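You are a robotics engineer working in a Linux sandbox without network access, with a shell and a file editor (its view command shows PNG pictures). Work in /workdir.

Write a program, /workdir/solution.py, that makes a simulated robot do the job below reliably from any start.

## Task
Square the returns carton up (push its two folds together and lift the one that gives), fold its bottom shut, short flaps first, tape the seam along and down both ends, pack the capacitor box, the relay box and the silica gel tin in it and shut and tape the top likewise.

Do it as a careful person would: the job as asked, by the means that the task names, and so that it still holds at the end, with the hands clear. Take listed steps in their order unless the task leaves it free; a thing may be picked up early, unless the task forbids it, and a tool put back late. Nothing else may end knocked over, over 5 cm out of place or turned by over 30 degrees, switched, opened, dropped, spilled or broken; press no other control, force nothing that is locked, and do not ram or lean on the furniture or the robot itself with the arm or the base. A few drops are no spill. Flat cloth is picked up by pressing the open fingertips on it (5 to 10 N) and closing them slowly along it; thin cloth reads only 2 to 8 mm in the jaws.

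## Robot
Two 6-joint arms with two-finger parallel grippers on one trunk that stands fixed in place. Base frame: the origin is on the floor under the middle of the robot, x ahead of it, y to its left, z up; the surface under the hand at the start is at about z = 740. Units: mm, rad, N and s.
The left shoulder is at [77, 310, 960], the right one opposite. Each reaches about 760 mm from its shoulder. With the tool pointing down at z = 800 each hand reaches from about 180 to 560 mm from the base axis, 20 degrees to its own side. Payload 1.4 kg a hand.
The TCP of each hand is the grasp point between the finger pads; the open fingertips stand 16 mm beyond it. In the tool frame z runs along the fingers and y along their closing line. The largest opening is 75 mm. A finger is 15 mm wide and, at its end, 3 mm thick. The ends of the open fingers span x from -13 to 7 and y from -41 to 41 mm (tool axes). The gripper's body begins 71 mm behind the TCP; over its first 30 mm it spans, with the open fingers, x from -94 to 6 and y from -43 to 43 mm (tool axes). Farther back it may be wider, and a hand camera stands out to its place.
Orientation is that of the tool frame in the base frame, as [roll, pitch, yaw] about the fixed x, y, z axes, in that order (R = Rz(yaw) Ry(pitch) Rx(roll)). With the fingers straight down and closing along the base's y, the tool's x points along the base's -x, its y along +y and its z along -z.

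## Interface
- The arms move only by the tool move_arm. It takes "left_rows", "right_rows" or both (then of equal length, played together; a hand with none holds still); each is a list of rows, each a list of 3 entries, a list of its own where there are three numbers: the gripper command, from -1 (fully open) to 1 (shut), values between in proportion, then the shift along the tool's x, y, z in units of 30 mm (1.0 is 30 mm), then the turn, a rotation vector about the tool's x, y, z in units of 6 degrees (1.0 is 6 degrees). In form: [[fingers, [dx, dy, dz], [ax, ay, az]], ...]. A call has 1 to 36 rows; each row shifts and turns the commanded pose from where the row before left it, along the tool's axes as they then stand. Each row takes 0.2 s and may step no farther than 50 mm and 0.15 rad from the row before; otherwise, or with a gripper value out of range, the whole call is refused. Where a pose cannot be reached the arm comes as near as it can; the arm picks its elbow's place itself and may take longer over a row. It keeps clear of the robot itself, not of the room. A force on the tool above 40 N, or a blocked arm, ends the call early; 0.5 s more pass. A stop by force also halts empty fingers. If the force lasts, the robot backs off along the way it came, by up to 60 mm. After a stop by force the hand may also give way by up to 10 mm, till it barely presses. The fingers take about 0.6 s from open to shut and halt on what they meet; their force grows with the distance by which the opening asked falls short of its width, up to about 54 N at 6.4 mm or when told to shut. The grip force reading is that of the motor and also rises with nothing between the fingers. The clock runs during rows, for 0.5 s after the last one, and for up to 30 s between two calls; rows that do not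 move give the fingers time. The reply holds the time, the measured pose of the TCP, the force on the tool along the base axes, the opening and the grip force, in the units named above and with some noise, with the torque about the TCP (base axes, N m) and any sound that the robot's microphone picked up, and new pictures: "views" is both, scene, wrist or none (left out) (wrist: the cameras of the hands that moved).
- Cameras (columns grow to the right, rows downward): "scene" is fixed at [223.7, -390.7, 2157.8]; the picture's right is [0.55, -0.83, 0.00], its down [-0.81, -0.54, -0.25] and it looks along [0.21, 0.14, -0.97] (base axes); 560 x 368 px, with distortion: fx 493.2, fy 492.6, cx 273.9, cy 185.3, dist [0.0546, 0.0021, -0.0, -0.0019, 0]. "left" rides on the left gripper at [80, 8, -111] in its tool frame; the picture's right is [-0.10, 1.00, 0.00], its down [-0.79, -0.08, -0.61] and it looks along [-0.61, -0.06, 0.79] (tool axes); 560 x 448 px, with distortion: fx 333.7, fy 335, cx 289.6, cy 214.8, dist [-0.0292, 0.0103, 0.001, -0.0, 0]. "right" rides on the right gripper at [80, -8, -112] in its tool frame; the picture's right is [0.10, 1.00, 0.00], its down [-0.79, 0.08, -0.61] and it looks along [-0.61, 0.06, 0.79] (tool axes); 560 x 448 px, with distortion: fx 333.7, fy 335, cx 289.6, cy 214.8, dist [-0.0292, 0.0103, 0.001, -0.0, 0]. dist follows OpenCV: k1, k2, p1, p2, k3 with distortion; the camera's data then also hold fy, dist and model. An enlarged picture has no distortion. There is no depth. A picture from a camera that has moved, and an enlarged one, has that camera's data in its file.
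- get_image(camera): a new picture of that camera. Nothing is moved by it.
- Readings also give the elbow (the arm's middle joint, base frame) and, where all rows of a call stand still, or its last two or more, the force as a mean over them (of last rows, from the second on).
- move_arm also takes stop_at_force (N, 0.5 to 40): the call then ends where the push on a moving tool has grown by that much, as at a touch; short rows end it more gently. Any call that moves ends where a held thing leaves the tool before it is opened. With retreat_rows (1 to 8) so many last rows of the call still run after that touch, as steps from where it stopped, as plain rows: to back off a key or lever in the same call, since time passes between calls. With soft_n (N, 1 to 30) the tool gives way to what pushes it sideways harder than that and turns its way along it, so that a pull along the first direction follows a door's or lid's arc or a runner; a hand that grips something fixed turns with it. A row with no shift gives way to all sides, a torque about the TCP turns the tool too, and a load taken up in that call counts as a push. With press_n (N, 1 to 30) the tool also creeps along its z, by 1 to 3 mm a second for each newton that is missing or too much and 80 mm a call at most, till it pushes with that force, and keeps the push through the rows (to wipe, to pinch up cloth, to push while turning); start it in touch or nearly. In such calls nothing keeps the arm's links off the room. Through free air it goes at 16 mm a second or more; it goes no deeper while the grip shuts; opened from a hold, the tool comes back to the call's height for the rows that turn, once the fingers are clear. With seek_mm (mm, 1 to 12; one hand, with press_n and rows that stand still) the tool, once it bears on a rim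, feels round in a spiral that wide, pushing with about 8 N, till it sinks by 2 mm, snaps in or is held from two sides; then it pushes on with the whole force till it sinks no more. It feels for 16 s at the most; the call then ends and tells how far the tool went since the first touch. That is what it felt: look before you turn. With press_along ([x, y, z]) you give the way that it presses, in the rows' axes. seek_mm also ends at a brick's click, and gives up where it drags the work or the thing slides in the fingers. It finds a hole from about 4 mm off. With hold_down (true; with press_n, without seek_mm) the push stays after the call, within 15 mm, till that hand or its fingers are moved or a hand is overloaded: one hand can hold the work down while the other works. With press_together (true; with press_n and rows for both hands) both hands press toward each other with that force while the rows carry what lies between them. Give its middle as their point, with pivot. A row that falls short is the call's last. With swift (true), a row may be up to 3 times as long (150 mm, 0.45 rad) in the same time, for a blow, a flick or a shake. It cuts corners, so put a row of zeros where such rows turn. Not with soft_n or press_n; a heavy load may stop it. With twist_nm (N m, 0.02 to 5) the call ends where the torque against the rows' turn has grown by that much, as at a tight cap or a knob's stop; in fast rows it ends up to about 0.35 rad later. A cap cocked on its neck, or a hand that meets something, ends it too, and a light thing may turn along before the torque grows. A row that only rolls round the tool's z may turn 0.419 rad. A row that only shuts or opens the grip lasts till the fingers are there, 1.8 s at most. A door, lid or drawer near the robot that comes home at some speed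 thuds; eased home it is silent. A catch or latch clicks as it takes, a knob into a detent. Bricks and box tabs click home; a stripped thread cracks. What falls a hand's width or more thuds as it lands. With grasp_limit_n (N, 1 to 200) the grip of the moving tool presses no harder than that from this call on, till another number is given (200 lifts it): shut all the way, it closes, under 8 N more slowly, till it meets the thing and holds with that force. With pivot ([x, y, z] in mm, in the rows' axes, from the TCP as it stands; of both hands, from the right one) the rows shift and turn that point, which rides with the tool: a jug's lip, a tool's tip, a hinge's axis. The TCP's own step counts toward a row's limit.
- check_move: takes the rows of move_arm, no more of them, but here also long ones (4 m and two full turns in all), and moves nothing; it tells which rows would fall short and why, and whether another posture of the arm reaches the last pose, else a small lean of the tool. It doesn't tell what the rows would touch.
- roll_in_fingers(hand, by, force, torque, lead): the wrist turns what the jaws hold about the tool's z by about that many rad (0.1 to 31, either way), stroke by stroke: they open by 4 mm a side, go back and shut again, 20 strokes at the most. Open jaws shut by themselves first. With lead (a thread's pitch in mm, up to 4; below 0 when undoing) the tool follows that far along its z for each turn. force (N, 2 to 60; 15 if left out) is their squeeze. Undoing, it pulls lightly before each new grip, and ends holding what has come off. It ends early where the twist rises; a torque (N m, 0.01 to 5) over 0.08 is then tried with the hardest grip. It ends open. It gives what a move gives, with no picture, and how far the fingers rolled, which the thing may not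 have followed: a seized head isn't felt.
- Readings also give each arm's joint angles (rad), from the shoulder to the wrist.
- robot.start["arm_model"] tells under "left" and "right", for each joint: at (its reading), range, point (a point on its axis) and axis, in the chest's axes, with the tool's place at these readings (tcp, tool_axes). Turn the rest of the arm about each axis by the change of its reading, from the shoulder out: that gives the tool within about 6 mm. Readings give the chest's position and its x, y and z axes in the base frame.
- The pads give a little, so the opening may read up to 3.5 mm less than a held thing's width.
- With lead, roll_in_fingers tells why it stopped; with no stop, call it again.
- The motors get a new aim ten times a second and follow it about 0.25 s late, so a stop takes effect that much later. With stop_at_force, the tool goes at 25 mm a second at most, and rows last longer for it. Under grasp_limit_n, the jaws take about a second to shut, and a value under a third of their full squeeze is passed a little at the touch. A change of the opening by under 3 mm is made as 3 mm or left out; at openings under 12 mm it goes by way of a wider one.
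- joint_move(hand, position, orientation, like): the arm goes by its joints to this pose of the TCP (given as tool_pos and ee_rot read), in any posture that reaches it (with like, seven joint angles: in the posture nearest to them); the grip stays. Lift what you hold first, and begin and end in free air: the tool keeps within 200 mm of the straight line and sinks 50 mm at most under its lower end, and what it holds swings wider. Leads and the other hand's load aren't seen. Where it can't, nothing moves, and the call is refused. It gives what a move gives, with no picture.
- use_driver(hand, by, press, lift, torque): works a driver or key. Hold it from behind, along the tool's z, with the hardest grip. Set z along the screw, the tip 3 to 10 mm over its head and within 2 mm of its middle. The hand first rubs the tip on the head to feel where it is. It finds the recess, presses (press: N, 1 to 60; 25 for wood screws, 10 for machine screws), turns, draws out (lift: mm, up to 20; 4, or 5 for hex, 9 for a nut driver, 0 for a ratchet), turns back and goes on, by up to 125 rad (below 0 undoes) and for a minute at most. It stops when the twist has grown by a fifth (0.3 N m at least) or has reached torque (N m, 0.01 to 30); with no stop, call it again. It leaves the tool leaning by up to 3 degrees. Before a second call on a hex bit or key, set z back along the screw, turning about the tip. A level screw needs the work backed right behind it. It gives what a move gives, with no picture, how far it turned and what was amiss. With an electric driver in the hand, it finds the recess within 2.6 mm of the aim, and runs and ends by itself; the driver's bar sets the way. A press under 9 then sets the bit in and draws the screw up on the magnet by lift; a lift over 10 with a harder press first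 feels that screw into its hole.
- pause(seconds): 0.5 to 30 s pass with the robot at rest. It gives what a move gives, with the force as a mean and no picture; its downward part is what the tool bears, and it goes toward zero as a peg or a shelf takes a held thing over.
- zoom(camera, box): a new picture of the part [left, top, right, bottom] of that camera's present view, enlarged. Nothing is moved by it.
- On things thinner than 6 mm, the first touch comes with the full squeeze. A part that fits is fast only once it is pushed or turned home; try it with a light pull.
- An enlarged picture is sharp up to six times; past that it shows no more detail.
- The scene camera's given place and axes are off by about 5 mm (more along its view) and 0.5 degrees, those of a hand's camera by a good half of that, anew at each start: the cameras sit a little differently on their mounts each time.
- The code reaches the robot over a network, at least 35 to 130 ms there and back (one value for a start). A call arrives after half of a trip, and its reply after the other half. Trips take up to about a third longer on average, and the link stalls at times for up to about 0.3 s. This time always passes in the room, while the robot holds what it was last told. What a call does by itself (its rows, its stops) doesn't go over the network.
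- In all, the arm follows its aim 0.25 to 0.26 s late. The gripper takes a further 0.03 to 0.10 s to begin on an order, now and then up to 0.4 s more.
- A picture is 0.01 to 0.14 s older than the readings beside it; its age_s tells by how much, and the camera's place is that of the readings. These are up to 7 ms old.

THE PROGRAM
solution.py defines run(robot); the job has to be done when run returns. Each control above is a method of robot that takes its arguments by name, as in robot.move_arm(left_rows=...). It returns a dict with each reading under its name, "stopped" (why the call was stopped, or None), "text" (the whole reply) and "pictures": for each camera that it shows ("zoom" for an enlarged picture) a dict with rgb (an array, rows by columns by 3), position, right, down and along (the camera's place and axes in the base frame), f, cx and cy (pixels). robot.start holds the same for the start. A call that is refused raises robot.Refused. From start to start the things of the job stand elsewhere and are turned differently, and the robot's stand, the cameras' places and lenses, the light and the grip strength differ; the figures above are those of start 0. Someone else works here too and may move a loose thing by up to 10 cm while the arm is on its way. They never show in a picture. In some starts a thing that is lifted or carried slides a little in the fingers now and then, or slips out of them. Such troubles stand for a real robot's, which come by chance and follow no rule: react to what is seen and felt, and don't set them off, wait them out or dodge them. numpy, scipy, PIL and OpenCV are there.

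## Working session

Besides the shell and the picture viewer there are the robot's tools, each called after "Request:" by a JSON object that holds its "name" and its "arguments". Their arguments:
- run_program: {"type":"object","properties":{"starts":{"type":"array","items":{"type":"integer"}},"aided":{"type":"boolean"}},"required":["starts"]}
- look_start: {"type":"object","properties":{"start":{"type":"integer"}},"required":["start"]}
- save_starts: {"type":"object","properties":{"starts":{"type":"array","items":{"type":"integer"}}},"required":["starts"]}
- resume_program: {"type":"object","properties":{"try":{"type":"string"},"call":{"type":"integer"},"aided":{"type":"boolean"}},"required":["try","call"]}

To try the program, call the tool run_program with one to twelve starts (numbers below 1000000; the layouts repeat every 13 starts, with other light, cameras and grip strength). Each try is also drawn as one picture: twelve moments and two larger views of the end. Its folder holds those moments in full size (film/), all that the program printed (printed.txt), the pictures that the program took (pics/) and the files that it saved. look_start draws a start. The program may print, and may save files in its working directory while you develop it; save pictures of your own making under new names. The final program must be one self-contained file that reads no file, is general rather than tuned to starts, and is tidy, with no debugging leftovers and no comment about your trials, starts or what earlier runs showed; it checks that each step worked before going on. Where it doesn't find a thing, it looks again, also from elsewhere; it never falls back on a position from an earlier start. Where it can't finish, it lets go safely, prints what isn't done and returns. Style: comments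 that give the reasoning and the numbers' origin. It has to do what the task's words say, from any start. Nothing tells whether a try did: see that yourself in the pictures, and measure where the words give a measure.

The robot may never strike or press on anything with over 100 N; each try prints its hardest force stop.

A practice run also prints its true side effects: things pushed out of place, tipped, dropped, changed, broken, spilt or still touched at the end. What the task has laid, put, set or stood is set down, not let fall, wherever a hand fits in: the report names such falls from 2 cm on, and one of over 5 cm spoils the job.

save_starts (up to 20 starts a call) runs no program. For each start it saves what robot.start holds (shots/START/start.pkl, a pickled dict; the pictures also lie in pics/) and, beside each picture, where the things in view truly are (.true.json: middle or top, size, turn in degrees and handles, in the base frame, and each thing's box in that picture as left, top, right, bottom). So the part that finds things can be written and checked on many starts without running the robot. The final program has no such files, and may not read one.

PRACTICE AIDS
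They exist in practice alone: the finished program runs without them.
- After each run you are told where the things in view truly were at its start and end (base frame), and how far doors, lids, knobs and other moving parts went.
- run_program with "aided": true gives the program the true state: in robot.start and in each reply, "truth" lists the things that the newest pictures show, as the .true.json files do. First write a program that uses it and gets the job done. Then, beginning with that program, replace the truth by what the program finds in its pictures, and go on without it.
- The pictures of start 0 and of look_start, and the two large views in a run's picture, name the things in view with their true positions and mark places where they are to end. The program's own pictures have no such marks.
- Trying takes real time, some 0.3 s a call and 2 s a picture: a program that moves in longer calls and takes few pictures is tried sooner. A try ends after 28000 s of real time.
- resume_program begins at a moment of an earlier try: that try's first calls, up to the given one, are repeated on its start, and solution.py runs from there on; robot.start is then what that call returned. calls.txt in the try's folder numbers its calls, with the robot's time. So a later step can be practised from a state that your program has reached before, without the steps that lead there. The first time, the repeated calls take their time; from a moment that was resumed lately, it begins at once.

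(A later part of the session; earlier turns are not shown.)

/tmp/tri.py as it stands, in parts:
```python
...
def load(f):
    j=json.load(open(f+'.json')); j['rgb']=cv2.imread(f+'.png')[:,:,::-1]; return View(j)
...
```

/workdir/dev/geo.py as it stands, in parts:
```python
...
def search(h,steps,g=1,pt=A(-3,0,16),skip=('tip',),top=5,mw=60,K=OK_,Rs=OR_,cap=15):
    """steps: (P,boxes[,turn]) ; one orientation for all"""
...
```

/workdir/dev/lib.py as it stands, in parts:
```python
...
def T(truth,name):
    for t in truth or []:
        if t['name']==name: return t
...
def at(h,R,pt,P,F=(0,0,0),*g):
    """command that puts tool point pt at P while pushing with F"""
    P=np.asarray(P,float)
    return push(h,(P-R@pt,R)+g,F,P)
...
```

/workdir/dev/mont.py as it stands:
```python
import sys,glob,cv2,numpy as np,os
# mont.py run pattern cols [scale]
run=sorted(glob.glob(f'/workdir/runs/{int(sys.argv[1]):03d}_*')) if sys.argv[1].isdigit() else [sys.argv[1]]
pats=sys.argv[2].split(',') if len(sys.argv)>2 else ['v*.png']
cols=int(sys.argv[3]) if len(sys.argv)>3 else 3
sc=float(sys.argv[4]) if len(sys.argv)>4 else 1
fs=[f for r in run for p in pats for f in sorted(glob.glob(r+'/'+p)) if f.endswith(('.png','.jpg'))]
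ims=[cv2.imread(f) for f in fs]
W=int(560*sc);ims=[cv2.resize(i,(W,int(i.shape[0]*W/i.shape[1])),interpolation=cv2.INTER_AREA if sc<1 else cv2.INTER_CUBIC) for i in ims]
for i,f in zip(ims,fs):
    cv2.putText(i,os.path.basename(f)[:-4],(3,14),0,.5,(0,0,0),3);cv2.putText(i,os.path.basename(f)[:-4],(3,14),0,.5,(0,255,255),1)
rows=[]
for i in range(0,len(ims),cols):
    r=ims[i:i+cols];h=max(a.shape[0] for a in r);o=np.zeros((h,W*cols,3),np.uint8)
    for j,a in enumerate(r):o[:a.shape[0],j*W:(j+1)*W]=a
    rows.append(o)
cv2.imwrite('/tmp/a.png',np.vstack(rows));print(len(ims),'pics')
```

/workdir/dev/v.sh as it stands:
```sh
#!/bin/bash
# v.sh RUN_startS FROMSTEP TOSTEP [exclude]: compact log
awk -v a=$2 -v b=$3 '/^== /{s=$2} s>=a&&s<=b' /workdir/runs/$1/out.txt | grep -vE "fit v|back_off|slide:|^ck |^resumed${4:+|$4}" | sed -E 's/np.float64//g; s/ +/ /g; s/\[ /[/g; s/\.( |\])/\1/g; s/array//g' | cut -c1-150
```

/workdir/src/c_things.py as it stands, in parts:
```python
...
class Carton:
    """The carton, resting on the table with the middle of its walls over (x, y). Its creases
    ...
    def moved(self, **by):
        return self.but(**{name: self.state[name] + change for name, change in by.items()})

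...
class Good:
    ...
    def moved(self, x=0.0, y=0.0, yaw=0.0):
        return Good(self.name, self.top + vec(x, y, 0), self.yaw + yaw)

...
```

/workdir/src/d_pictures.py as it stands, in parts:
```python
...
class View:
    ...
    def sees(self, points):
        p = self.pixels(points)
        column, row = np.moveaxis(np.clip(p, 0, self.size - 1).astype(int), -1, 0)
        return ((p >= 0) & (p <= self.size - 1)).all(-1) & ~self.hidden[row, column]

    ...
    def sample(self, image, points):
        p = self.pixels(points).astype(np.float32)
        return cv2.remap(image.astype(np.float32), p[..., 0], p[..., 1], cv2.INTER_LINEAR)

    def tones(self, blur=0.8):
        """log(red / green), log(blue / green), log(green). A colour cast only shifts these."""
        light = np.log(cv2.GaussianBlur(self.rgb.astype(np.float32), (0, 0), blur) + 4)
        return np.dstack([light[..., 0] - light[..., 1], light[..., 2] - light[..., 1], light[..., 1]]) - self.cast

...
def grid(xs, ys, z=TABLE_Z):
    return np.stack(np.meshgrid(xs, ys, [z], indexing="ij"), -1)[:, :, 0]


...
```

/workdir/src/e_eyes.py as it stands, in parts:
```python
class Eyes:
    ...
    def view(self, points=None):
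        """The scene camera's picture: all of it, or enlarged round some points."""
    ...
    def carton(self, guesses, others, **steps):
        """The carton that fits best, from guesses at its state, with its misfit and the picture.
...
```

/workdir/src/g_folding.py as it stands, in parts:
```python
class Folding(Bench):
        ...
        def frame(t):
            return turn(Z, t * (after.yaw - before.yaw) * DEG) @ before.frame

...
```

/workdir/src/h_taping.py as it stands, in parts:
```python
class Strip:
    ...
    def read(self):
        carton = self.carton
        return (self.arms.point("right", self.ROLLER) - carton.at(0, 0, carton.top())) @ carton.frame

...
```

```bash
cd /workdir; dev/v.sh 125_start157 5 7 | grep -E "^ T |taped|Trying|look|@" | cut -c1-150 | awk 'NR<=75'; dev/v.sh 125_start157 7 7 | grep -E "taped|Trying|look"; dev/v.sh 125_start157 15 15 | grep -E "taped|Trying|look"; grep -E "^==" runs/125_start157/out.txt
```

```text
 T [369 -184 876] y3 t90 mid=[456 -183] LBF=105 LW=88 RBF=104
 T KBF=46 [369 -184 876] y3 t90 mid=[456 -183] LBF=105 LW=88 RBF=104
 T KBF=46 [368 -185 876] y3 t90 mid=[455 -184] LBF=85 LW=88 RBF=89
 T KBF=67 [368 -184 877] y3 t89 mid=[455 -183] LBF=88 LW=88 RBF=89
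 T KBF=69 [369 -184 876] y3 t90 mid=[456 -183] LBF=88 LW=88 RBF=89
 T KBF=90 [371 -183 876] y3 t90 mid=[458 -182] LBF=90 LW=88 RBF=90
 T KBF=52 [370 -184 876] y3 t90 mid=[457 -183] LBF=86 LW=88 RBF=89
 look t=438 C(465,-189,y2,p90,s93)
 T KBF=52 [370 -184 876] y3 t90 mid=[457 -183] LBF=86 LW=88 RBF=89
 T KBF=51 [367 -188 878] y4 t90 mid=[454 -183] FBF=43 LBF=87 LW=90 RBF=88
 T KBF=51 [378 -189 890] y6 t93 mid=[465 -180] FBF=55 LBF=88 LW=90 RBF=88
 T KBF=51 [377 -186 876] y7 t90 mid=[464 -177] FBF=67 LBF=89 LW=89 RBF=88
 T KBF=51 [382 -182 876] y9 t90 mid=[468 -171] FBF=90 LBF=90 LW=88 RBF=90
 T KBF=51 [382 -183 876] y9 t90 mid=[468 -172] FBF=53 LBF=89 LW=88 RBF=89
 look t=489 C(478,-176,y6,p90,s93)
 T KBF=51 [382 -183 876] y9 t90 mid=[468 -172] FBF=53 LBF=89 LW=88 RBF=89
 look t=524 C(449,-166,y36,p90,s93)
 T KBF=51 [372 -216 876] y40 t90 mid=[440 -162] FBF=53 LBF=89 LW=88 RBF=88
 T KBF=88 [372 -216 876] y40 t90 mid=[440 -162] FBF=90 LBF=90 LW=88 RBF=90
 T KBF=90 [372 -216 876] y40 t90 mid=[440 -162] FBF=90 LBF=90 LW=88 RBF=90
Trying to tape the bottom: the flaps do not go flat.
 look t=576 C(449,-167,y35,p90,s94)
 T KBF=53 [372 -216 876] y40 t90 mid=[440 -162] FBF=53 LBF=89 LW=88 RBF=89
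 look t=603 C(446,-163,y35,p90,s94)
 T KBF=53 [370 -214 876] y41 t90 mid=[437 -159] FBF=53 LBF=89 LW=88 RBF=89
 look t=624 C(446,-181,y37,p90,s94)
 T KBF=53 [373 -234 876] y42 t90 mid=[438 -177] FBF=53 LBF=88 LW=89 RBF=88
 T KBF=88 [373 -234 876] y42 t90 mid=[438 -177] FBF=90 LBF=90 LW=89 RBF=90
 T KBF=90 [373 -234 876] y42 t90 mid=[438 -177] FBF=90 LBF=90 LW=89 RBF=90
 @ [172,-68,-8] sh [5,0,-7] F [1,0,0] t [0,0,0] e [0,0,0] rip 0 
 @ [146,-68,-8] sh [0,0,3] F [2,0,1] t [5,0,-7] e [0,-3,0] rip 0 
 @ [136,-68,-8] sh [-5,-6,-1] F [4,2,1] t [5,0,-7] e [0,-3,0] rip 0 
 @ [136,-68,-8] sh [0,-3,-3] F [5,2,1] t [5,-5,-7] e [3,-3,0] rip 0 
 @ [136,-56,-8] sh [0,-1,-2] F [4,1,-1] t [5,-8,-9] e [3,-3,0] rip 0 
 @ [136,-44,-8] sh [1,-1,-2] F [4,1,-1] t [5,-9,-10] e [3,-3,0] rip 1 
 @ [136,-32,-8] sh [0,0,0] F [4,1,-1] t [5,-10,-11] e [3,-3,0] rip 2 
 @ [136,-20,-8] sh [1,0,-1] F [5,1,0] t [5,-9,-11] e [3,-3,0] rip 2 
 @ [136,-8,-8] sh [0,0,-1] F [4,0,0] t [5,-9,-11] e [2,-3,0] rip 3 
 @ [112,23,0] sh [14,4,3] F [0,0,1] t [5,-3,-7] e [2,-3,0] rip 3 
 @ [112,12,2] sh [2,-1,-2] F [2,2,8] t [5,-3,-7] e [2,-3,0] rip 4 
 @ [112,12,2] sh [0,-1,-1] F [0,0,9] t [6,-4,-7] e [2,-3,2] rip 4 
 @ [90,12,8] sh [0,-3,-2] F [1,1,6] t [6,-5,-7] e [2,-3,2] rip 5 
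 @ [68,12,8] sh [1,-1,-1] F [1,0,6] t [6,-7,-7] e [2,-3,3] rip 6 
 @ [46,12,8] sh [1,0,0] F [1,1,6] t [6,-7,-7] e [2,-3,3] rip 7 
 @ [25,12,8] sh [1,0,0] F [2,2,6] t [7,-7,-7] e [2,-3,3] rip 8 
 @ [25,12,8] sh [-5,2,0] F [0,0,6] t [7,-7,-7] e [2,-3,3] rip 8 
 T KBF=90 [373 -234 876] y42 t90 mid=[438 -177] FBF=90 LBF=90 LW=89 gun[49 -9 158] y-34 t92 RBF=90
 T KBF=90 [373 -234 876] y42 t90 mid=[438 -177] FBF=90 LBF=90 LW=89 gun[49 -8 158] y-34 t92 RBF=90
 T KBF=90 [372 -234 876] y42 t90 mid=[437 -177] FBF=90 LBF=90 LW=89 gun[49 -9 158] y-35 t92 RBF=90
 @ [0,12,12] sh [4,-2,-1] F [1,1,6] t [5,-6,-7] e [2,-3,3] rip 9 
 @ [-25,12,21] sh [5,-3,-2] F [1,2,6] t [7,-7,-7] e [2,-3,4] rip 10 
 @ [-50,12,30] sh [3,-2,-1] F [0,-1,6] t [9,-10,-7] e [2,-3,5] rip 11 
 @ [-72,12,38] sh [1,0,-1] F [1,0,7] t [11,-11,-7] e [2,-3,6] rip 12 
 @ [-94,12,46] sh [-4,2,0] F [1,0,7] t [11,-11,-7] e [2,-3,6] rip 13 
 @ [-112,12,52] sh [-7,4,1] F [2,-1,8] t [9,-10,-7] e [2,-3,6] rip 14 
 @ [-122,12,52] sh [-4,2,1] F [1,-1,7] t [6,-6,-7] e [2,-3,6] rip 14 
 @ [-132,12,52] sh [21,-1,25] F [0,-1,0] t [3,-5,-7] e [2,-3,5] rip 14 
 @ [-142,-8,52] sh [3,4,10] F [-1,1,1] t [5,-5,-7] e [14,-3,5] rip 14 
 @ [-136,-9,52] sh [0,2,3] F [-3,-1,0] t [5,-5,-7] e [14,-3,5] rip 14 
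 @ [-136,-9,52] sh [-4,2,1] F [-4,-1,0] t [5,-3,-5] e [14,-3,5] rip 14 
 @ [-136,-22,52] sh [-1,-2,1] F [-5,-1,2] t [5,-2,-5] e [17,-3,5] rip 14 
 @ [-136,-34,52] sh [0,-2,1] F [-4,-1,1] t [5,-3,-5] e [17,-3,5] rip 14 
 @ [-136,-46,52] sh [0,0,1] F [-4,-1,2] t [5,-5,-4] e [18,-3,5] rip 14 
 @ [-150,-47,52] sh [-3,5,3] F [2,-2,1] t [5,-5,-7] e [17,-3,5] rip 14 
 @ [-150,-9,52] sh [-4,4,3] F [-1,0,-2] t [5,-5,-7] e [17,-13,5] rip 14 
 @ [-136,-9,52] sh [-4,4,0] F [-6,0,2] t [5,-5,-7] e [17,-13,5] rip 15 
 @ [-136,-9,52] sh [-12,4,-2] F [-4,-2,2] t [5,-2,-7] e [20,-13,5] rip 15 
 @ [-136,-22,52] sh [-11,3,1] F [-6,-2,2] t [5,1,-8] e [28,-13,5] rip 16 
 @ [-205,55,22] sh [-6,-1,3] F [0,-1,0] t [5,1,-7] e [28,-13,5] rip 16 
 T KBF=90 [436 -249 876] y57 t90 mid=[484 -177] FBF=90 LBF=90 LW=89 gun[-195 -17 199] y-50 t91 RBF=90
 @ [190,45,12] sh [0,-1,3] F [-2,-1,-2] t [5,1,-7] e [28,-13,5] rip 16 
 look t=771 C(498,-180,y52,p90,s94)
 T KBF=90 [436 -249 876] y57 t90 mid=[484 -177] FBF=90 LBF=90 LW=89 RBF=90
 taped seam True
 taped tail left 37
 look t=524 C(449,-166,y36,p90,s93)
Trying to tape the bottom: the flaps do not go flat.
 look t=576 C(449,-167,y35,p90,s94)
 look t=603 C(446,-163,y35,p90,s94)
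 look t=624 C(446,-181,y37,p90,s94)
 look t=771 C(498,-180,y52,p90,s94)
 taped seam True
 taped tail left 37
 taped tail right 20
Trying to tape the bottom: the tape does not cover the seam and both ends.
 look t=796 C(497,-182,y52,p90,s94)
 look t=802 C(498,-180,y52,p90,s94)
 taped seam True
 taped tail left 36
 taped tail right 21
 look t=838 C(443,-179,y38,p90,s94)
 look t=984 C(496,-181,y53,p90,s94)
 taped seam True
 taped tail left 37
 taped tail right 39
Trying to tape the bottom: the tape does not cover the seam and both ends.
 look t=1007 C(496,-180,y52,p90,s94)
 look t=1014 C(496,-181,y52,p90,s94)
 taped seam True
 taped tail left 37
 taped tail right 12
 look t=1049 C(445,-178,y39,p90,s94)
 look t=1193 C(489,-181,y52,p90,s94)
 taped seam True
 taped tail left 56
 taped tail right 46
Trying to tape the bottom: the tape does not cover the seam and both ends.
 look t=1219 C(490,-179,y53,p90,s94)
 look t=1226 C(490,-179,y52,p90,s94)
 taped seam True
 taped tail left 56
 taped tail right 18
 look t=1260 C(447,-179,y38,p90,s94)
 look t=1410 C(486,-179,y53,p90,s94)
 taped seam True
 taped tail left 56
 taped tail right 58
 look t=2005 C(476,-185,y4,p90,s95)
 look t=2033 C(452,-168,y35,p90,s95)
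 look t=2174 C(453,-167,y35,p90,s95)
 taped seam True
 taped tail left 99
 taped tail right 105
== 0 find the things call=0 t=0 real=0 cpu=0
== 1 open the carton call=53 t=76 real=77 cpu=10
== 2 stand it up call=98 t=187 real=242 cpu=26
== 3 square it up call=109 t=217 real=273 cpu=30
== 4 fold the bottom's short flaps call=134 t=282 real=355 cpu=38
== 5 fold the bottom's far flap call=161 t=369 real=453 cpu=46
== 6 fold the bottom's near flap call=188 t=438 real=560 cpu=52
== 7 tape the bottom call=211 t=495 real=635 cpu=56
== 8 turn it over call=662 t=1420 real=2353 cpu=123
== 9 pack the capacitor box call=715 t=1524 real=2516 cpu=139
== 10 pack the relay box call=777 t=1634 real=2667 cpu=146
== 11 pack the silica gel tin call=829 t=1725 real=2782 cpu=151
== 12 fold the top's short flaps call=858 t=1780 real=2856 cpu=153
== 13 fold the top's far flap call=886 t=1866 real=2997 cpu=160
== 14 fold the top's near flap call=912 t=1934 real=3128 cpu=166
== 15 tape the top call=935 t=1992 real=3216 cpu=171
== 16 put the tape gun back call=1026 t=2183 real=3584 cpu=185
```

```bash
cd /workdir; cat src/e_eyes.py; sed -n '/^def tape_along/,$p' src/d_pictures.py | head -70
```

```text
class Eyes:
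    """Takes pictures and finds the things in them."""

    def __init__(self, arms):
        self.arms = arms
        self.scene = View(arms.robot.start["pictures"]["scene"])
        self.cast = vec(0, 0, 0)
        self.shift = vec(0, 0, 0)  # from where the scene camera sees things to where the hands find them

    def view(self, points=None):
        """The scene camera's picture: all of it, or enlarged round some points."""
        robot = self.arms.robot
        if points is None:
            picture = robot.get_image(camera="scene")["pictures"]["scene"]
        else:
            p = self.scene.pixels(points.reshape(-1, 3) - self.shift)
            low = np.clip(p.min(0), 0, self.scene.size - 50)
            high = np.clip(p.max(0), low + 50, self.scene.size)
            picture = robot.zoom(camera="scene", box=[int(n) for n in (*low, *high)])["pictures"]["zoom"]
        view = View(picture, self.cast)
        view.position += self.shift
        return self.without_arms(view, 8)

    def without_arms(self, view, margin):
        for hand in HANDS:
            centres, radii = self.arms.balls(hand, inverse(hand, *self.arms.pose(hand))[0])
            view.hidden |= view.drawn([], (centres, radii + margin)) > 0
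        return view

    def around(self, centre, radius):
        return self.view(corners(centre, vec(radius, radius, 10), np.eye(3)))

    def about(self, carton, margin, others=()):
        """The carton with a margin round it. Left out are its contents, other things such as
        the gun's roll, and what is too dark to show a colour."""
        view = self.view(carton.outline() + corners(0, vec(margin, margin, 0), np.eye(3))[:, None, None])
        view.hidden |= view.drawn([corners(*b) for b in others]) > view.drawn(carton.outline())
        view.hidden |= (view.tones()[..., 2] < -1.6) & ~board_mask(view)
        if carton.under == SHUT:
            view.hidden |= view.drawn([corners(carton.middle - 15 * Z, vec(105, 70, 18), carton.frame)]) > 0
        return view

    def from_hand(self, hand):
        arms = self.arms
        view = View(arms.robot.get_image(camera=hand)["pictures"][hand]).carried(arms.as_read(hand), arms.pose(hand))
        view.hidden[320:] = True  # the gripper's rail
        return self.without_arms(view, 3)

    def peer(self, hand, target, normal, boxes, distances):
        """A hand's picture of a place on a surface, taken as squarely as the arm allows.
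        The place comes to lie in the clear part of the picture, just beyond the fingertips."""
        arms = self.arms
        heading, lean, side, distance = vec(*itertools.product(range(-120, 121, 15), range(-15, 76, 15), (0, -20, 20), distances)).T
        R = down(heading, lean, side)
        p = target - distance[:, None] * (R @ vec(-0.3, 0, 1))
        eye = p + R @ CAMERA - target
        room = arms.room(hand, p, R, boxes, -1, arms.balls(OTHER[hand]))
        effort = np.abs(inverse(hand, p, R)[0] - arms.joints(hand)).max(-1)
        best = np.argmax(np.minimum(4 * room, 60) + 70 * (eye @ normal) / np.linalg.norm(eye, axis=1) - 3 * effort - distance / 15)
        arms.travel({hand: (p[best], R[best])}, boxes, {hand: -1})
        return self.from_hand(hand)

    @staticmethod
    def hidden_share(balls, points, eye):
        """The share of the points whose line of sight from an eye comes within 25 mm of the balls."""
        rays = points - eye
        rays /= np.linalg.norm(rays, axis=-1, keepdims=True)
        centres = balls[0] - eye
        aside = np.sqrt(np.maximum((centres ** 2).sum(-1)[..., None] - (centres @ rays.T) ** 2, 0))
        return ((aside - balls[1][:, None]).min(-2) < 25).mean(-1)

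    def make_way(self, points, boxes, hands=HANDS, wanted=()):
        """Parks those hands that hide any of the points, that are over them, or that come within 7 cm of
        the other arm in the poses where that is wanted next, as near by as will do."""
        arms, goals, points = self.arms, {}, points.reshape(-1, 3)

        def bother(hand, q):
            balls, other = arms.balls(hand, q), OTHER[hand]
            gaps = [ball_gap(balls, arms.balls(other, inverse(other, *pose)[0], -1)) for pose in wanted]
            hides, over = (self.hidden_share(balls, points, eye) for eye in (self.scene.position, points.mean(0) + 1200 * Z))
            return 30 * hides + 10 * over + sum(np.maximum(70 - gap, 0) for gap in gaps)

        for hand in hands:
            if bother(hand, arms.joints(hand)):
                parks = [(shoulder(hand) + turn(Z, bearing * DEG) @ vec(out, 0, up), down(bearing, lean))
                         for bearing in SIDE[hand] * vec(-15, 0, 20, 40, 60, 75)
                         for out, up, lean in ((260, 40, 0), (330, 90, 25))]
                p, R = stack(parks)
                q = inverse(hand, p, R)[0]
                cramped = arms.room(hand, p, R, boxes) < 10
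                goal = parks[np.argmin(1000 * cramped + bother(hand, q) + np.abs(q - arms.joints(hand)).max(-1))]
                if np.linalg.norm(goal[0] - arms.command[hand][0]) > 1:
                    goals[hand] = goal
        if goals:
            arms.travel(goals, boxes)

    def shots(self, hand, flat, boxes):
        """Six pictures of the flat carton by one hand, in postures as unlike as can be, each with the pose as read."""
        arms, shots = self.arms, []
        self.make_way(flat.outline() + 150 * Z, boxes, [OTHER[hand]])
        heading, lean, side, distance = vec(*itertools.product(range(-120, 121, 20), range(-15, 76, 15), range(-40, 41, 20), (190, 280))).T
        R = down(heading, lean, side)
        p = flat.at(-60 * SIDE[hand], 0, 0) - distance[:, None] * (R @ vec(-0.35, 0, 1))
        usable = (arms.room(hand, p, R, boxes, -1, arms.balls(OTHER[hand])) > 14) & ((R @ vec(-0.7, 0, 0.7))[:, 2] < -0.45)
        if usable.sum() < 6:
            raise Trouble("the %s hand cannot get a look at the carton" % hand)
        q = inverse(hand, p[usable], R[usable])[0]
        postures = [q[np.abs(q - q.mean(0)).sum(1).argmax()]]
        while len(postures) < 6:
            postures.append(q[np.linalg.norm(q[:, None] - postures, axis=-1).min(1).argmax()])
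        while postures:
            posture = postures.pop(np.abs(postures - arms.joints(hand)).max(1).argmin())
            arms.travel({hand: forward(hand, posture)[:2]}, boxes, {hand: -1})
            arms.wait(0.5)
            shots.append((self.from_hand(hand).carried(arms.pose(hand), arms.as_read(hand)), arms.as_read(hand)))
        return shots

    def carton(self, guesses, others, **steps):
        """The carton that fits best, from guesses at its state, with its misfit and the picture.
        Where it is not near the first guess, it is looked for all over the table."""
        steps = dict(x=6, y=6, yaw=3, **steps)
        view = self.about(guesses[0], 70, others)
        best = *fit_outline(view, board_mask(view), guesses[0], steps), view
        if best[1] > 0.18:
            view = self.view()
            x, y, _ = card_patch(view, guesses[0].middle[2] - TABLE_Z).mean(0)
            fits = [fit_outline(view, board_mask(view), guess.but(x=x, y=y).moved(yaw=yaw), steps)
                    for guess in guesses for yaw in (0, -40, 40)]
            guess = min(fits, key=lambda fit: fit[1])[0]
            view = self.about(guess, 50, others)
            best = min(best, (*fit_outline(view, board_mask(view), guess, steps), view), key=lambda fit: fit[1])
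        if "skew" in steps and best[1] > 0.06:
            # A sleeve that is turned and skewed can have nearly the same outline as the true one.
            carton, misfit, view = best
            fits = [fit_outline(view, board_mask(view), carton.moved(yaw=yaw).but(skew=90), steps) for yaw in (-80, -40, 40, 80)]
            best = min([best] + [(*fit, view) for fit in fits if fit[1] < 0.7 * misfit], key=lambda fit: fit[1])
        return best

    def flat(self):
        guess = guess_flat(self.view())
        view = self.about(guess, 30)
        flat, misfit = fit_outline(view, board_mask(view), guess, dict(x=5, y=5, yaw=2))
        if misfit > 0.15:
            raise Trouble("there is no flat carton in sight")
        return slot_side(view, flat)

    def off_seam(self, carton, roller):
        """The carton, and how far to the side of its seam the gun's roller is, by the band of tape that
        runs round it. Both are found in the same picture, so the camera's own error drops out."""
        view = self.view(np.vstack([*carton.outline(), corners(roller, vec(60, 60, 0), np.eye(3))]))
        carton = fit_outline(view, board_mask(view), carton, dict(x=4, y=4, yaw=2))[0]
        middle = roller - carton.v * ((roller - carton.middle) @ carton.v)
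        places = middle + grid(np.arange(0.0, 14), np.arange(-85.0, 86), 0) @ carton.frame.T
        red = np.clip(view.sample(view.tones()[..., 0], places).mean(0) / 0.12, -1, 1)
        # The band is 48 mm wide. Only its near edge stands out, against the mat: 20 mm of that, then 40 mm of red.
        match = np.correlate(red, np.r_[-np.ones(20), np.ones(40)] / 60, "valid")
        return carton, match.argmax() - 38 if match.max() > 0.8 else (roller - middle) @ carton.v

    def tail(self, hand, carton, boxes):
        """How long a stretch of tape there is on the end wall next to this hand."""
        end = -SIDE[hand] * carton.u
        middle = carton.at(0, 0, carton.top()) + 124 * end
        view = self.peer(hand, middle - 40 * Z, end, boxes, (100, 150))
        taped = tape_along(view, middle + grid(np.arange(-45.0, 135), np.arange(-60.0, 60), 0) @ [-Z, carton.v, end])
        return max((len(list(rows)) for tape, rows in itertools.groupby(taped) if tape), default=0)

    def good(self, view, name, others):
        """A good on the table. The best match in the whole picture is checked in an enlarged one;
        if it fails there, the next best is tried. None if none holds."""
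        hidden, size = view.hidden.copy(), Good.SIZES[name]
        view.hidden |= view.drawn([corners(*b) for b in others]) > 0
        guess, found = Good(name, vec(490, 70, TABLE_Z + 6 + size[2]), 0), (None, 0.3)
        for _ in range(3):
            rough = match_rim(view, guess, 330, 2.5, 88)[0]
            found = max(found, match_rim(self.around(rough.top, 85), rough, 20, 1.2), key=lambda match: match[1])
            if found[1] > 0.6:
                break
            view.hidden |= view.drawn([corners(*rough.boxes()[0])]) > 0
        view.hidden = hidden
        return found[0]
def tape_along(view, places):
    """For each row of places, 120 mm across a seam, whether the 48 mm tape lies there. In light
    and in shade it is redder than the board, by 0.75 and more in log(red / blue)."""
    red, blue, _ = np.moveaxis(view.sample(view.tones(), places), -1, 0)
    board = np.median((red - blue)[:, np.r_[:25, -25:0]])
    return (red - blue > board + 0.42).sum(1) > 35


def seam_places(carton):
    """A row of places across the middle of the carton's upper face for each millimetre along it."""
    height = 106 + 83 * (carton.under == OPEN or carton.pitch < 90)
    return carton.at(0, 0, height) + grid(np.arange(-113.0, 114), np.arange(-60.0, 60), 0) @ carton.frame.T


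def seam_taped(view, carton):
    """Whether tape covers all the seam. Glare can bleach the tape to the colour of the board, so it is
    the seam that is looked for: where bare, it is a line that is darker by 0.3 than both its sides."""
    light = cv2.blur(view.sample(view.tones(0.6)[..., 2], seam_places(carton)[:, 46:75]), (1, 5))
    line = np.minimum(light[:, :-10], light[:, 10:]) - light[:, 5:-5]
    return (line.max(1) > 0.2).sum() < 3


def pitch_of(view, carton):
    """Which way up the carton is once its bottom is taped; its outline is much the same each way.
    It shows its shaded inside, or an evenly lit face, with or without the tape's two edges."""
    tones = cv2.blur(view.sample(view.tones(), seam_places(carton.but(pitch=-90))), (1, 15))
    steps = np.linalg.norm(tones[:, 6:] - tones[:, :-6], axis=-1).mean(0)
    low, high = np.percentile(tones[:, np.r_[:20, -20:0], 2], (8, 92))
    if low > -0.35 and high - low < 0.25 and np.minimum(steps[:-48], steps[48:]).max() > 0.07:
        return -90
    face = carton.at(0, -30 * (carton.pitch == 0), 183) + grid(np.arange(-100.0, 101, 4), np.arange(-64.0, 65, 4), 0) @ carton.frame.T
    low, high = np.percentile(view.sample(view.tones()[..., 2], face), (8, 92))
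    return 0 if low > -0.35 and high - low < 0.25 else 90


def board_edge(view):
    """Pixels along the outline of the flat carton in a hand's picture, where strong light bleaches
    the board to a pale yellow. Only those count that lie on a sharp edge and on the convex hull."""
    tones = view.tones()
    red, blue, light = np.moveaxis(tones, -1, 0)
    board = colours(view)[0] | (light > 5.35) & (red > -0.012) & (blue < -0.06)
    patches = blobs(opened(board & ~view.hidden, 5), 3000)
    if not patches:
        return np.zeros((0, 2))
    patch = np.any(patches, 0)
    hull = cv2.fillConvexPoly(np.zeros(patch.shape, np.uint8), cv2.convexHull(cv2.findNonZero(np.uint8(patch))), 1)
    clear = cv2.erode(np.uint8(~view.hidden), np.ones((15, 15)), borderValue=0) > 0
    sharp = np.linalg.norm(np.gradient(tones, axis=(0, 1)), axis=(0, 3)) > 0.02
    rim = patch & (cv2.erode(np.uint8(patch), np.ones((3, 3))) == 0) & (cv2.erode(hull, np.ones((7, 7))) == 0)
    return np.argwhere(rim & clear & sharp)[::5, ::-1].astype(float)


def outside(view, pixels, points):
    """How far pixels lie outside the outline of a flat convex solid, in pixels, more or less."""
    rays, places = points - view.position, view.on_level(pixels, TABLE_Z)
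    shadow = (view.position + rays * (TABLE_Z - view.position[2]) / rays[:, 2:])[:, :2]
    sides = ConvexHull(shadow).equations
    return (places[:, :2] @ sides[:, :2].T + sides[:, 2]).max(1) * view.K[0, 0] / np.linalg.norm(places - view.position, axis=1)


def fit_joints(shots, flat):
    """The joint errors that make the flat carton fit the hands' pictures ({hand: [(view, pose as read)]}),
    and the carton where the hands find it. Gives also the median misfit, in pixels."""
    # How large the unknowns usually are: of each arm the joints' errors and its camera's shift and turn,
    # as fitted to many pictures; the scene camera's error in x, y and yaw; the blur of the edges.
    usual = np.r_[2 * (0.6, 0.8, 0.8, 2.5, 2.2, 2.3, 3, 3, 3, 0.35, 0.35, 0.35), 12, 12, 0.6, 1]
    data = [(i, hand, view, pose, inverse(hand, *pose)[0], board_edge(view)) for i, hand in enumerate(HANDS) for view, pose in shots[hand]]

    def misfits(unknowns):
        arms, (x, y, yaw, blur) = unknowns[:24].reshape(2, 4, 3), unknowns[24:]
```

```bash
cd /workdir; grep -nE "fit v|look t=|band" runs/125_start157/out.txt | sed -n '24,52p' | cut -c1-120; sed -n '/^class View/,/^def tape_along/p' src/d_pictures.py | head -230
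```

```text
113:   fit v023_fit C(471,-188,y1,p90,s92) 0.021
114:  look t=362 C(471,-188,y1,p90,s92)
123:   fit v025_fit C(468,-191,y1,p90,s92) 0.016
142:   fit v026_fit C(465,-189,y2,p90,s93) 0.016
143:  look t=438 C(465,-189,y2,p90,s93)
149:   fit v027_fit C(466,-189,y2,p90,s93) 0.015
164:   fit v028_fit C(478,-176,y6,p90,s93) 0.009
165:  look t=489 C(478,-176,y6,p90,s93)
172:   fit v030_fit C(476,-177,y6,p90,s93) 0.011
183:   fit v031_fit C(449,-166,y36,p90,s93) 0.024
184:  look t=524 C(449,-166,y36,p90,s93)
186:   fit v032_fit G(388,-559,y-14) 0.109
198:   fit v033_fit C(450,-171,y36,p90,s93) 0.329
203:   fit v034_fit C(455,-169,y36,p90,s93) 0.672
209:   fit v035_fit C(449,-167,y35,p90,s94) 0.025
210:  look t=576 C(449,-167,y35,p90,s94)
212:   fit v036_fit G(431,-535,y50) 0.063
213:   fit v037_fit G(425,-533,y76) 1.456
217:   fit v038_fit C(440,-172,y35,p90,s94) 0.029
220:   fit v039_fit C(446,-163,y35,p90,s94) 0.023
221:  look t=603 C(446,-163,y35,p90,s94)
224:   fit v040_fit C(446,-163,y35,p90,s94) 0.050
231:   fit v041_fit C(446,-181,y37,p90,s94) 0.035
232:  look t=624 C(446,-181,y37,p90,s94)
235:   fit v042_fit C(449,-181,y37,p90,s94) 0.030
241:   fit v043_fit C(449,-179,y37,p90,s94) 0.051
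242:   fit v044_fit G(426,-538,y49) 0.046
249:   fit v045_fit C(452,-177,y37,p90,s94) 0.053
250:      band -4 -7
class View:
    """A picture, freed of distortion, with its camera."""

    def __init__(self, picture, cast=vec(0, 0, 0)):
        self.position = vec(*picture["position"])
        self.axes = np.c_[picture["right"], picture["down"], picture["along"]]
        self.K = vec([picture["f"], 0, picture["cx"]], [0, picture.get("fy", picture["f"]), picture["cy"]], [0, 0, 1])
        self.rgb = np.ascontiguousarray(picture["rgb"])
        if "dist" in picture:
            self.rgb = cv2.undistort(self.rgb, self.K, vec(*picture["dist"]))
        self.size, self.cast = vec(*self.rgb.shape[1::-1]), cast.astype(np.float32)
        self.hidden = np.zeros(self.rgb.shape[:2], bool)  # where the arms are in the way

    def carried(self, start, end):
        """The same picture, with its camera taken along from one pose of the hand to another."""
        view, R = copy.copy(self), end[1] @ start[1].T
        view.position, view.axes = end[0] + R @ (self.position - start[0]), R @ self.axes
        return view

    def pixels(self, points):
        p = (points - self.position) @ self.axes @ self.K.T
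        return p[..., :2] / np.maximum(p[..., 2:], 1.0)

    def sees(self, points):
        p = self.pixels(points)
        column, row = np.moveaxis(np.clip(p, 0, self.size - 1).astype(int), -1, 0)
        return ((p >= 0) & (p <= self.size - 1)).all(-1) & ~self.hidden[row, column]

    def on_level(self, pixels, z):
        """Where the rays through these pixels meet the level z."""
        rays = np.concatenate([pixels, np.ones_like(pixels[..., :1])], -1) @ np.linalg.inv(self.K).T @ self.axes.T
        return self.position + rays * (z - self.position[2]) / rays[..., 2:]

    def sample(self, image, points):
        p = self.pixels(points).astype(np.float32)
        return cv2.remap(image.astype(np.float32), p[..., 0], p[..., 1], cv2.INTER_LINEAR)

    def tones(self, blur=0.8):
        """log(red / green), log(blue / green), log(green). A colour cast only shifts these."""
        light = np.log(cv2.GaussianBlur(self.rgb.astype(np.float32), (0, 0), blur) + 4)
        return np.dstack([light[..., 0] - light[..., 1], light[..., 2] - light[..., 1], light[..., 1]]) - self.cast

    def drawn(self, solids, balls=((), ())):
        """Where convex solids (given by their corners) and balls lie in the picture."""
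        mask = np.zeros(self.rgb.shape[:2], np.uint8)
        for points in solids:
            hull = cv2.convexHull(np.int32(np.clip(self.pixels(points), -9000, 9000) * 16))
            cv2.fillConvexPoly(mask, hull, 1, shift=4)
        for centre, radius in zip(*balls):
            depth = (centre - self.position) @ self.axes[:, 2]
            if depth > 2 * radius:
                cv2.circle(mask, np.int32(self.pixels(centre)).tolist(), int(radius * self.K[0, 0] / depth), 1, -1)
        return mask


def grid(xs, ys, z=TABLE_Z):
    return np.stack(np.meshgrid(xs, ys, [z], indexing="ij"), -1)[:, :, 0]


def opened(mask, size):
    disc = cv2.getStructuringElement(cv2.MORPH_ELLIPSE, (size, size))
    return cv2.morphologyEx(mask.astype(np.uint8), cv2.MORPH_OPEN, disc) > 0


def blobs(mask, least):
    """The connected parts of a mask that have at least so many pixels, the largest first."""
    count, labels, stats, _ = cv2.connectedComponentsWithStats(mask.astype(np.uint8))
    areas = stats[:, cv2.CC_STAT_AREA]
    return [labels == i for i in np.argsort(-areas) if i and areas[i] >= least]


# The table as far as the arms work on it, in cells of 4 mm.
CELL = 4.0
MAP = grid(np.arange(140, 820, CELL), np.arange(-800, 500, CELL))
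# The tones of the carton's board in a picture whose greys are neutral.
CARD_TONE = vec(0.17, -0.40, 0.0)


def colour_cast(view):
    """What has to be taken from a camera's tones to make greys neutral. The carton is the only
    large tan thing on the table in front of the robot, so it serves as the reference."""
    places = grid(np.arange(200, 640, CELL), np.arange(-480, 150, CELL))
    tones = view.sample(view.tones(), places)[view.sees(places)]
    red, blue, light = tones.T
    card = (red - blue > 0.3) & (blue < -0.1) & (red > -0.15) & (red < 0.6) & (light > 4.4)
    if card.sum() < 500:
        raise Trouble("no carton in sight")
    for _ in range(3):
        card = (np.abs(tones - np.median(tones[card], 0)) < vec(0.1, 0.1, 0.4)).all(-1)
    return np.median(tones[card], 0) - CARD_TONE


def colours(view):
    """Masks of the tan board and of the orange tape."""
    red, blue, _ = np.moveaxis(view.tones(), -1, 0)
    scarlet = (red > 0.2) & (blue > -0.45 * red - 0.08)
    orange = (red > 0.15) & (blue < -0.68) & (red < -0.62 * blue)
    return (red > 0.01) & (blue < -0.2) & ~scarlet & ~orange, orange


def board_mask(view):
    """The carton's board, with any tape on it."""
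    return np.logical_or(*colours(view))


def red_mask(view):
    """The gun's red in a hand's picture, where strong light bleaches it to a pale pink."""
    red, blue, light = np.moveaxis(view.tones(), -1, 0)
    return (red > np.interp(light, (5.0, 5.4), (0.22, 0.05))) & (blue > -0.45 * red - 0.06)


def best_of(cost, steps, rounds=2):
    """The offsets, in the order of `steps`, that a simplex search finds to cost least."""
    best = np.zeros(len(steps))
    for scale in 0.3 ** np.arange(rounds):
        simplex = best + np.vstack([0 * best, scale * np.eye(len(steps))])
        best = minimize(lambda x: cost(x * steps), best, method="Nelder-Mead",
                        options=dict(initial_simplex=simplex, xatol=0.03, fatol=np.inf, maxfev=50 * len(steps))).x
    return best * steps


def fit_outline(view, mask, guess, steps):
    """Changes a thing's pose, by the named steps, until its outline covers a mask. Gives the
    thing and its misfit: the area where the two differ, as a share of its own."""
    votes = np.where(view.hidden, 0, np.where(mask, 1, -1)).astype(np.float32)

    def shape(by):
        return guess.moved(**dict(zip(steps, by)))

    def cost(by):
        return -cv2.sumElems(cv2.bitwise_and(votes, votes, mask=view.drawn(shape(by).outline())))[0]

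    thing = shape(best_of(cost, vec(*steps.values())))
    inside = view.drawn(thing.outline()) > 0
    near = cv2.dilate(inside.astype(np.uint8), np.ones((41, 41))) > 0
    wrong = (inside & (votes < 0)).sum() + (near & ~inside & (votes > 0)).sum()
    return thing, (wrong + 1) / ((inside & (votes > 0)).sum() + 1)


def card_patch(view, height):
    """The places, on a level so high above the table, of the largest patch of board."""
    patches = blobs(opened((view.sample(board_mask(view), MAP + height * Z) > 0.5) & (MAP[..., 0] < 760), 7), 800)
    if not patches:
        raise Trouble("the carton is not in sight")
    return MAP[patches[0]]


def guess_flat(view):
    (x, y), (width, length), angle = cv2.minAreaRect(card_patch(view, 10)[:, :2].astype(np.float32))
    return Carton(x, y, wrap(angle + 90 * (width > length), 180), pitch=0, skew=2)


def slot_side(view, flat):
    """The flat carton with its yaw the right way round. The slots between the upper flaps show
    as dark lines 35 mm from the middle, on the side of the short wall."""
    light = view.tones()[..., 2]

    def depth(carton):
        lines = carton.at(0, 0, 12) + grid(np.arange(-47, -23.0), np.r_[-125:-60:4, 60:125:4], 0) @ [carton.u, carton.v, Z]
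        profile = np.median(view.sample(light, lines), 1)
        return np.median(profile) - profile.min()

    return max(flat, flat.but(yaw=wrap(flat.yaw + 180)), key=depth)


def flap_angle(view, carton, side):
    """How far a flap is folded in, or 0 if by under 20 degrees. In its middle, or where it is seen
    against the carton's middle, its lit face ends in a strong edge against the shaded inside."""
    angles = np.arange(20, 65 if side == FAR else 91, 2)  # beyond that, a short flap's edge can pass for the far flap's
    hinge, half, _, inward = carton.flap(side, 0)
    along, sight = unit(half), view.position - hinge
    shifts = np.clip(vec(0, 25, 50) * (sight @ along) / sight[2], -85, 85)
    places = hinge + (shifts[:, None] + np.arange(-26, 27, 4))[..., None] * along
    edges = np.vstack([places + 85 * carton.flap(side, angle)[2] for angle in angles])
    face, beyond = (view.sample(view.tones(), edges + by * inward) for by in (-5, 5))
    red, blue, light = np.median(face, 1).T
    step = (np.median(np.abs(face - beyond).max(-1), 1) * ((red - blue > 0.3) & (light > -0.6))).reshape(-1, 3).max(1)
    angle = int(angles[step > 0.7 * step.max()].mean()) if step.max() > 0.33 else 0
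    # A flap that faces the camera swings along the line of sight, so that it looks the same over some 50 degrees.
    facing = abs(angle - np.degrees(np.arctan2(sight[2], -sight @ inward))) < 12
    return max(angle, carton.flaps[side]) if facing else angle


def tape_along(view, places):
```

```bash
cd /workdir; python3 dev/mont.py runs/125_start157 'v028_fit.jpg,v031_fit.jpg,v034_fit.jpg,v041_fit.jpg,v045_fit.jpg,v046_fit.jpg' 3 0.8; cat runs/125_start157/pics/000_scene.json 2>/dev/null | head -c 600
```

```text
6 pics
{"position": [-3.6, -668.1, 1381.7], "right": [0.7919, -0.6107, 0.0], "down": [-0.3787, -0.491, -0.7845], "along": [0.4791, 0.6213, -0.6201], "f": 493.2, "cx": 273.9, "cy": 185.3, "fy": 492.6, "dist": [0.0546, 0.0021, -0.0, -0.0019, 0], "model": "radial", "age_s": 0.021}
```

View /tmp/a.png

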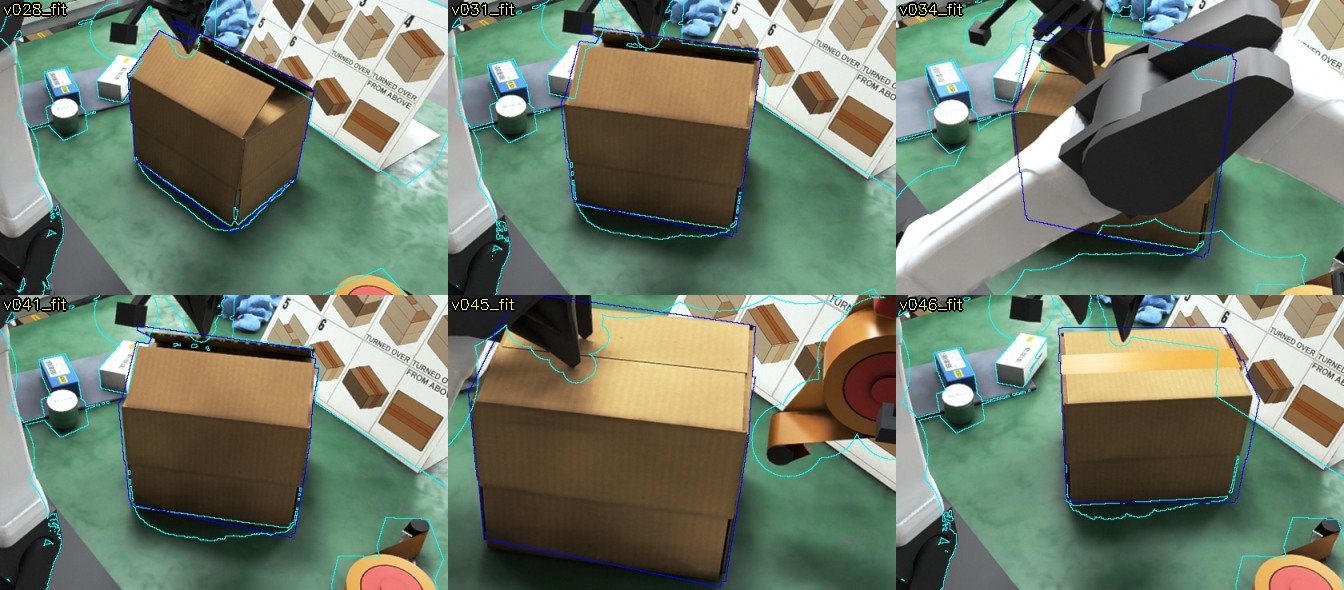

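```bash
cd /workdir; export OMP_NUM_THREADS=1; cat > dev/seam_test.py <<'E'
import sys;sys.path.insert(0,'/workdir/dev')
from dbg import *
import re
def seam_yaw(view,carton):
    light=view.tones(0.6)[...,2]
    best=[]
    for yaw in np.arange(-8,8.1,.5):
        c=carton.moved(yaw=yaw)
        places=c.at(0,0,c.top()+2)+grid(np.arange(-110.0,111,3),np.arange(-25.0,26),0)@c.frame.T
        l=view.sample(light,places);seen=view.sees(places)
        line=(np.minimum(l[:,:-10],l[:,10:])-l[:,5:-5]).clip(0,.3)*seen[:,5:-5]
        s=line.sum(0)*3
        best.append((s.max(),yaw,s.argmax()-20))
    return max(best),sorted(b[0] for b in best)[len(best)//3]
for d in sorted(sum([glob.glob(f'/workdir/runs/{r}_start*') for r in sys.argv[1:]],[])):
    L=open(d+'/out.txt').read().split('\n');step=0;T=None
    for i,l in enumerate(L):
        if l.startswith('=='):step=int(l.split()[1])
        m=re.search(r' T .*\] y(-?\d+) t(?:89|90|91|88|92) mid=\[ *(-?\d+)\.? +(-?\d+)',l)
        if m:T=[int(x) for x in m.groups()]
        if 'band' in l:
            f=[x for x in L[i-3:i] if 'fit v' in x]
            if not f:continue
            m=re.search(r'(v\d+_fit) C\((-?\d+),(-?\d+),y(-?\d+),p90,s(\d+)',f[-1]);v=pickle.load(open(f'{d}/{m[1]}.pkl','rb'))
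            c=Carton(*map(float,m.groups()[1:4]),skew=float(m[5]),flaps=SHUT,under=SHUT if step>8 else OPEN)
            (s,y,a),med=seam_yaw(v,c)
            e=(v.position-c.middle);el=np.degrees(np.arctan2(e[2],np.hypot(*e[:2])))
            print(d[14:],step,m[1],'el %.0f'%el,'true',T[0],'fit err',c.yaw-T[0],'seam err',c.yaw+y-T[0],'aside',a,'score %.1f / %.1f'%(s,med),l.strip())
E
python3 dev/seam_test.py 119 124 125
```

```text
119_start160 7 v032_fit el 77 true 41 fit err 1.0 seam err 1.0 aside -3 score 36.9 / 7.4 band 6 -3
119_start160 15 v066_fit el 77 true 40 fit err 0.0 seam err 0.5 aside -2 score 34.2 / 8.0 band -4 -4
119_start161 7 v033_fit el 75 true 41 fit err 0.0 seam err 0.0 aside 0 score 24.3 / 8.7 band 10 -2
119_start161 15 v067_fit el 76 true 38 fit err 1.0 seam err 0.0 aside 0 score 26.7 / 8.4 band 11 -4
119_start162 7 v028_fit el 61 true 42 fit err 0.0 seam err -4.5 aside 8 score 7.9 / 6.4 band 12 0
119_start162 15 v068_fit el 62 true 40 fit err 0.0 seam err 2.0 aside -2 score 9.0 / 7.1 band 10 -1
119_start163 7 v032_fit el 65 true 40 fit err 0.0 seam err 1.0 aside -3 score 12.7 / 8.3 band 10 3
119_start163 15 v065_fit el 67 true 37 fit err 0.0 seam err -2.0 aside 1 score 19.3 / 8.4 band 4 -1
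119_start164 7 v028_fit el 61 true 39 fit err 0.0 seam err 0.0 aside 4 score 22.9 / 8.1 band 13 1
119_start164 15 v061_fit el 63 true 37 fit err 1.0 seam err 0.5 aside 1 score 23.4 / 7.2 band 8 0
119_start165 7 v032_fit el 75 true 41 fit err 1.0 seam err 0.5 aside 0 score 22.6 / 8.5 band -1 0
119_start165 15 v067_fit el 76 true 36 fit err 1.0 seam err 0.0 aside 1 score 25.1 / 8.4 band 5 0
119_start166 7 v045_fit el 78 true 41 fit err 0.0 seam err -0.5 aside 0 score 27.0 / 7.9 band 3 0
119_start166 15 v078_fit el 79 true 37 fit err 1.0 seam err 0.0 aside 0 score 28.0 / 7.9 band -2 -2
119_start167 7 v044_fit el 83 true 41 fit err 0.0 seam err 0.5 aside 0 score 32.4 / 8.6 band 1 -2
119_start167 15 v085_fit el 84 true 34 fit err 1.0 seam err 1.5 aside 0 score 33.3 / 8.5 band 3 -2
119_start168 7 v028_fit el 75 true 42 fit err 0.0 seam err 1.0 aside -1 score 36.9 / 8.1 band 7 0
119_start168 15 v071_fit el 76 true 38 fit err 0.0 seam err 0.5 aside 0 score 37.8 / 8.0 band 4 -2
119_start169 7 v030_fit el 79 true 40 fit err 1.0 seam err 1.0 aside -1 score 36.9 / 7.8 band -1 -2
119_start169 15 v065_fit el 79 true 34 fit err 0.0 seam err 0.5 aside -1 score 36.9 / 8.0 band -4 -1
119_start171 7 v030_fit el 78 true 40 fit err 0.0 seam err 0.0 aside 2 score 31.5 / 8.0 band 4 -1
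119_start171 15 v064_fit el 80 true 36 fit err 0.0 seam err 0.5 aside 1 score 33.0 / 8.8 band -6 -2
124_start507 7 v032_fit el 52 true 42 fit err -1.0 seam err -8.0 aside 11 score 4.6 / 3.7 band -7.0446510311664925 -7
124_start507 15 v065_fit el 55 true 34 fit err 0.0 seam err -0.5 aside 1 score 37.4 / 8.5 band -4.425294357368981 -4
124_start513 7 v028_fit el 59 true 41 fit err 0.0 seam err -0.5 aside 3 score 24.3 / 8.4 band 4 3
124_start513 15 v070_fit el 61 true 39 fit err -1.0 seam err -1.0 aside 2 score 23.4 / 8.1 band 0 1
124_start520 7 v030_fit el 43 true 41 fit err 0.0 seam err -8.0 aside -20 score 0.1 / 0.0 band -3.812806726740712 -4
124_start520 15 v070_fit el 46 true 37 fit err 0.0 seam err 8.0 aside -20 score 0.0 / 0.0 band -2 -3
124_start524 7 v036_fit el 45 true 40 fit err -1.0 seam err 7.0 aside -20 score 0.0 / 0.0 band -5.20546695240646 -5
124_start557 7 v036_fit el 44 true 41 fit err 0.0 seam err -7.0 aside -19 score 0.3 / 0.2 band -21 -7
124_start557 15 v069_fit el 48 true 37 fit err 0.0 seam err 8.0 aside -20 score 0.0 / 0.0 band -8.128700323832579 -8
124_start558 7 v028_fit el 49 true 42 fit err 0.0 seam err 8.0 aside -20 score 0.0 / 0.0 band -2.246998855981795 -2
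124_start558 15 v079_fit el 52 true 39 fit err 0.0 seam err 8.0 aside -20 score 0.0 / 0.0 band 0.8279606315453144 1
125_start157 7 v045_fit el 37 true 42 fit err -5.0 seam err -0.5 aside -9 score 49.5 / 7.8 band -4 -7
125_start157 7 v060_fit el 37 true 42 fit err -5.0 seam err -12.0 aside -20 score 1.2 / 0.7 band -4 -5
125_start157 7 v075_fit el 37 true 44 fit err -5.0 seam err 0.0 aside -8 score 1.1 / 0.8 band -3 -6
125_start157 7 v090_fit el 37 true 43 fit err -5.0 seam err -5.5 aside -7 score 1.7 / 1.1 band -1 -5
125_start157 15 v133_fit el 41 true 36 fit err 0.0 seam err 0.5 aside -4 score 44.1 / 15.3 band -4 -7
125_start511 7 v045_fit el 48 true 41 fit err 0.0 seam err 8.0 aside -20 score 0.0 / 0.0 band -3.677093769190668 -4
125_start511 15 v079_fit el 51 true 40 fit err 0.0 seam err 8.0 aside -20 score 0.0 / 0.0 band -3.087650130361626 -3
125_start520 7 v034_fit el 42 true 40 fit err 0.0 seam err -8.0 aside -20 score 0.0 / 0.0 band -1.7060636782554517 -2
125_start520 15 v071_fit el 46 true 36 fit err 0.0 seam err 8.0 aside -20 score 0.0 / 0.0 band -5 -5
125_start524 7 v042_fit el 45 true 41 fit err 0.0 seam err 8.0 aside -20 score 0.0 / 0.0 band -5.6793035469566915 -6
125_start557 7 v034_fit el 43 true 41 fit err 0.0 seam err -7.5 aside -20 score 0.3 / 0.0 band -20 -8
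125_start557 15 v071_fit el 47 true 35 fit err -1.0 seam err 7.0 aside -20 score 0.0 / 0.0 band -7.6557815208354985 -8
125_start558 7 v032_fit el 49 true 42 fit err 1.0 seam err 9.0 aside -20 score 0.0 / 0.0 band -3.560294578661379 -4
125_start558 15 v080_fit el 52 true 39 fit err 0.0 seam err 8.0 aside -20 score 0.0 / 0.0 band 0.7105720645916036 1
125_start559 7 v036_fit el 39 true 42 fit err -1.0 seam err 7.0 aside -18 score 1.8 / 0.9 band -3.303300084113514 -3
125_start559 15 v071_fit el 43 true 36 fit err 0.0 seam err 8.0 aside -20 score 0.0 / 0.0 band -10 -4
125_start563 7 v051_fit el 37 true 39 fit err 1.0 seam err -6.5 aside -20 score 1.1 / 0.5 band 2.1201120682186145 2
125_start563 15 v095_fit el 40 true 41 fit err 0.0 seam err 3.5 aside -13 score 0.9 / 0.7 band 0.8890937522763109 1
```

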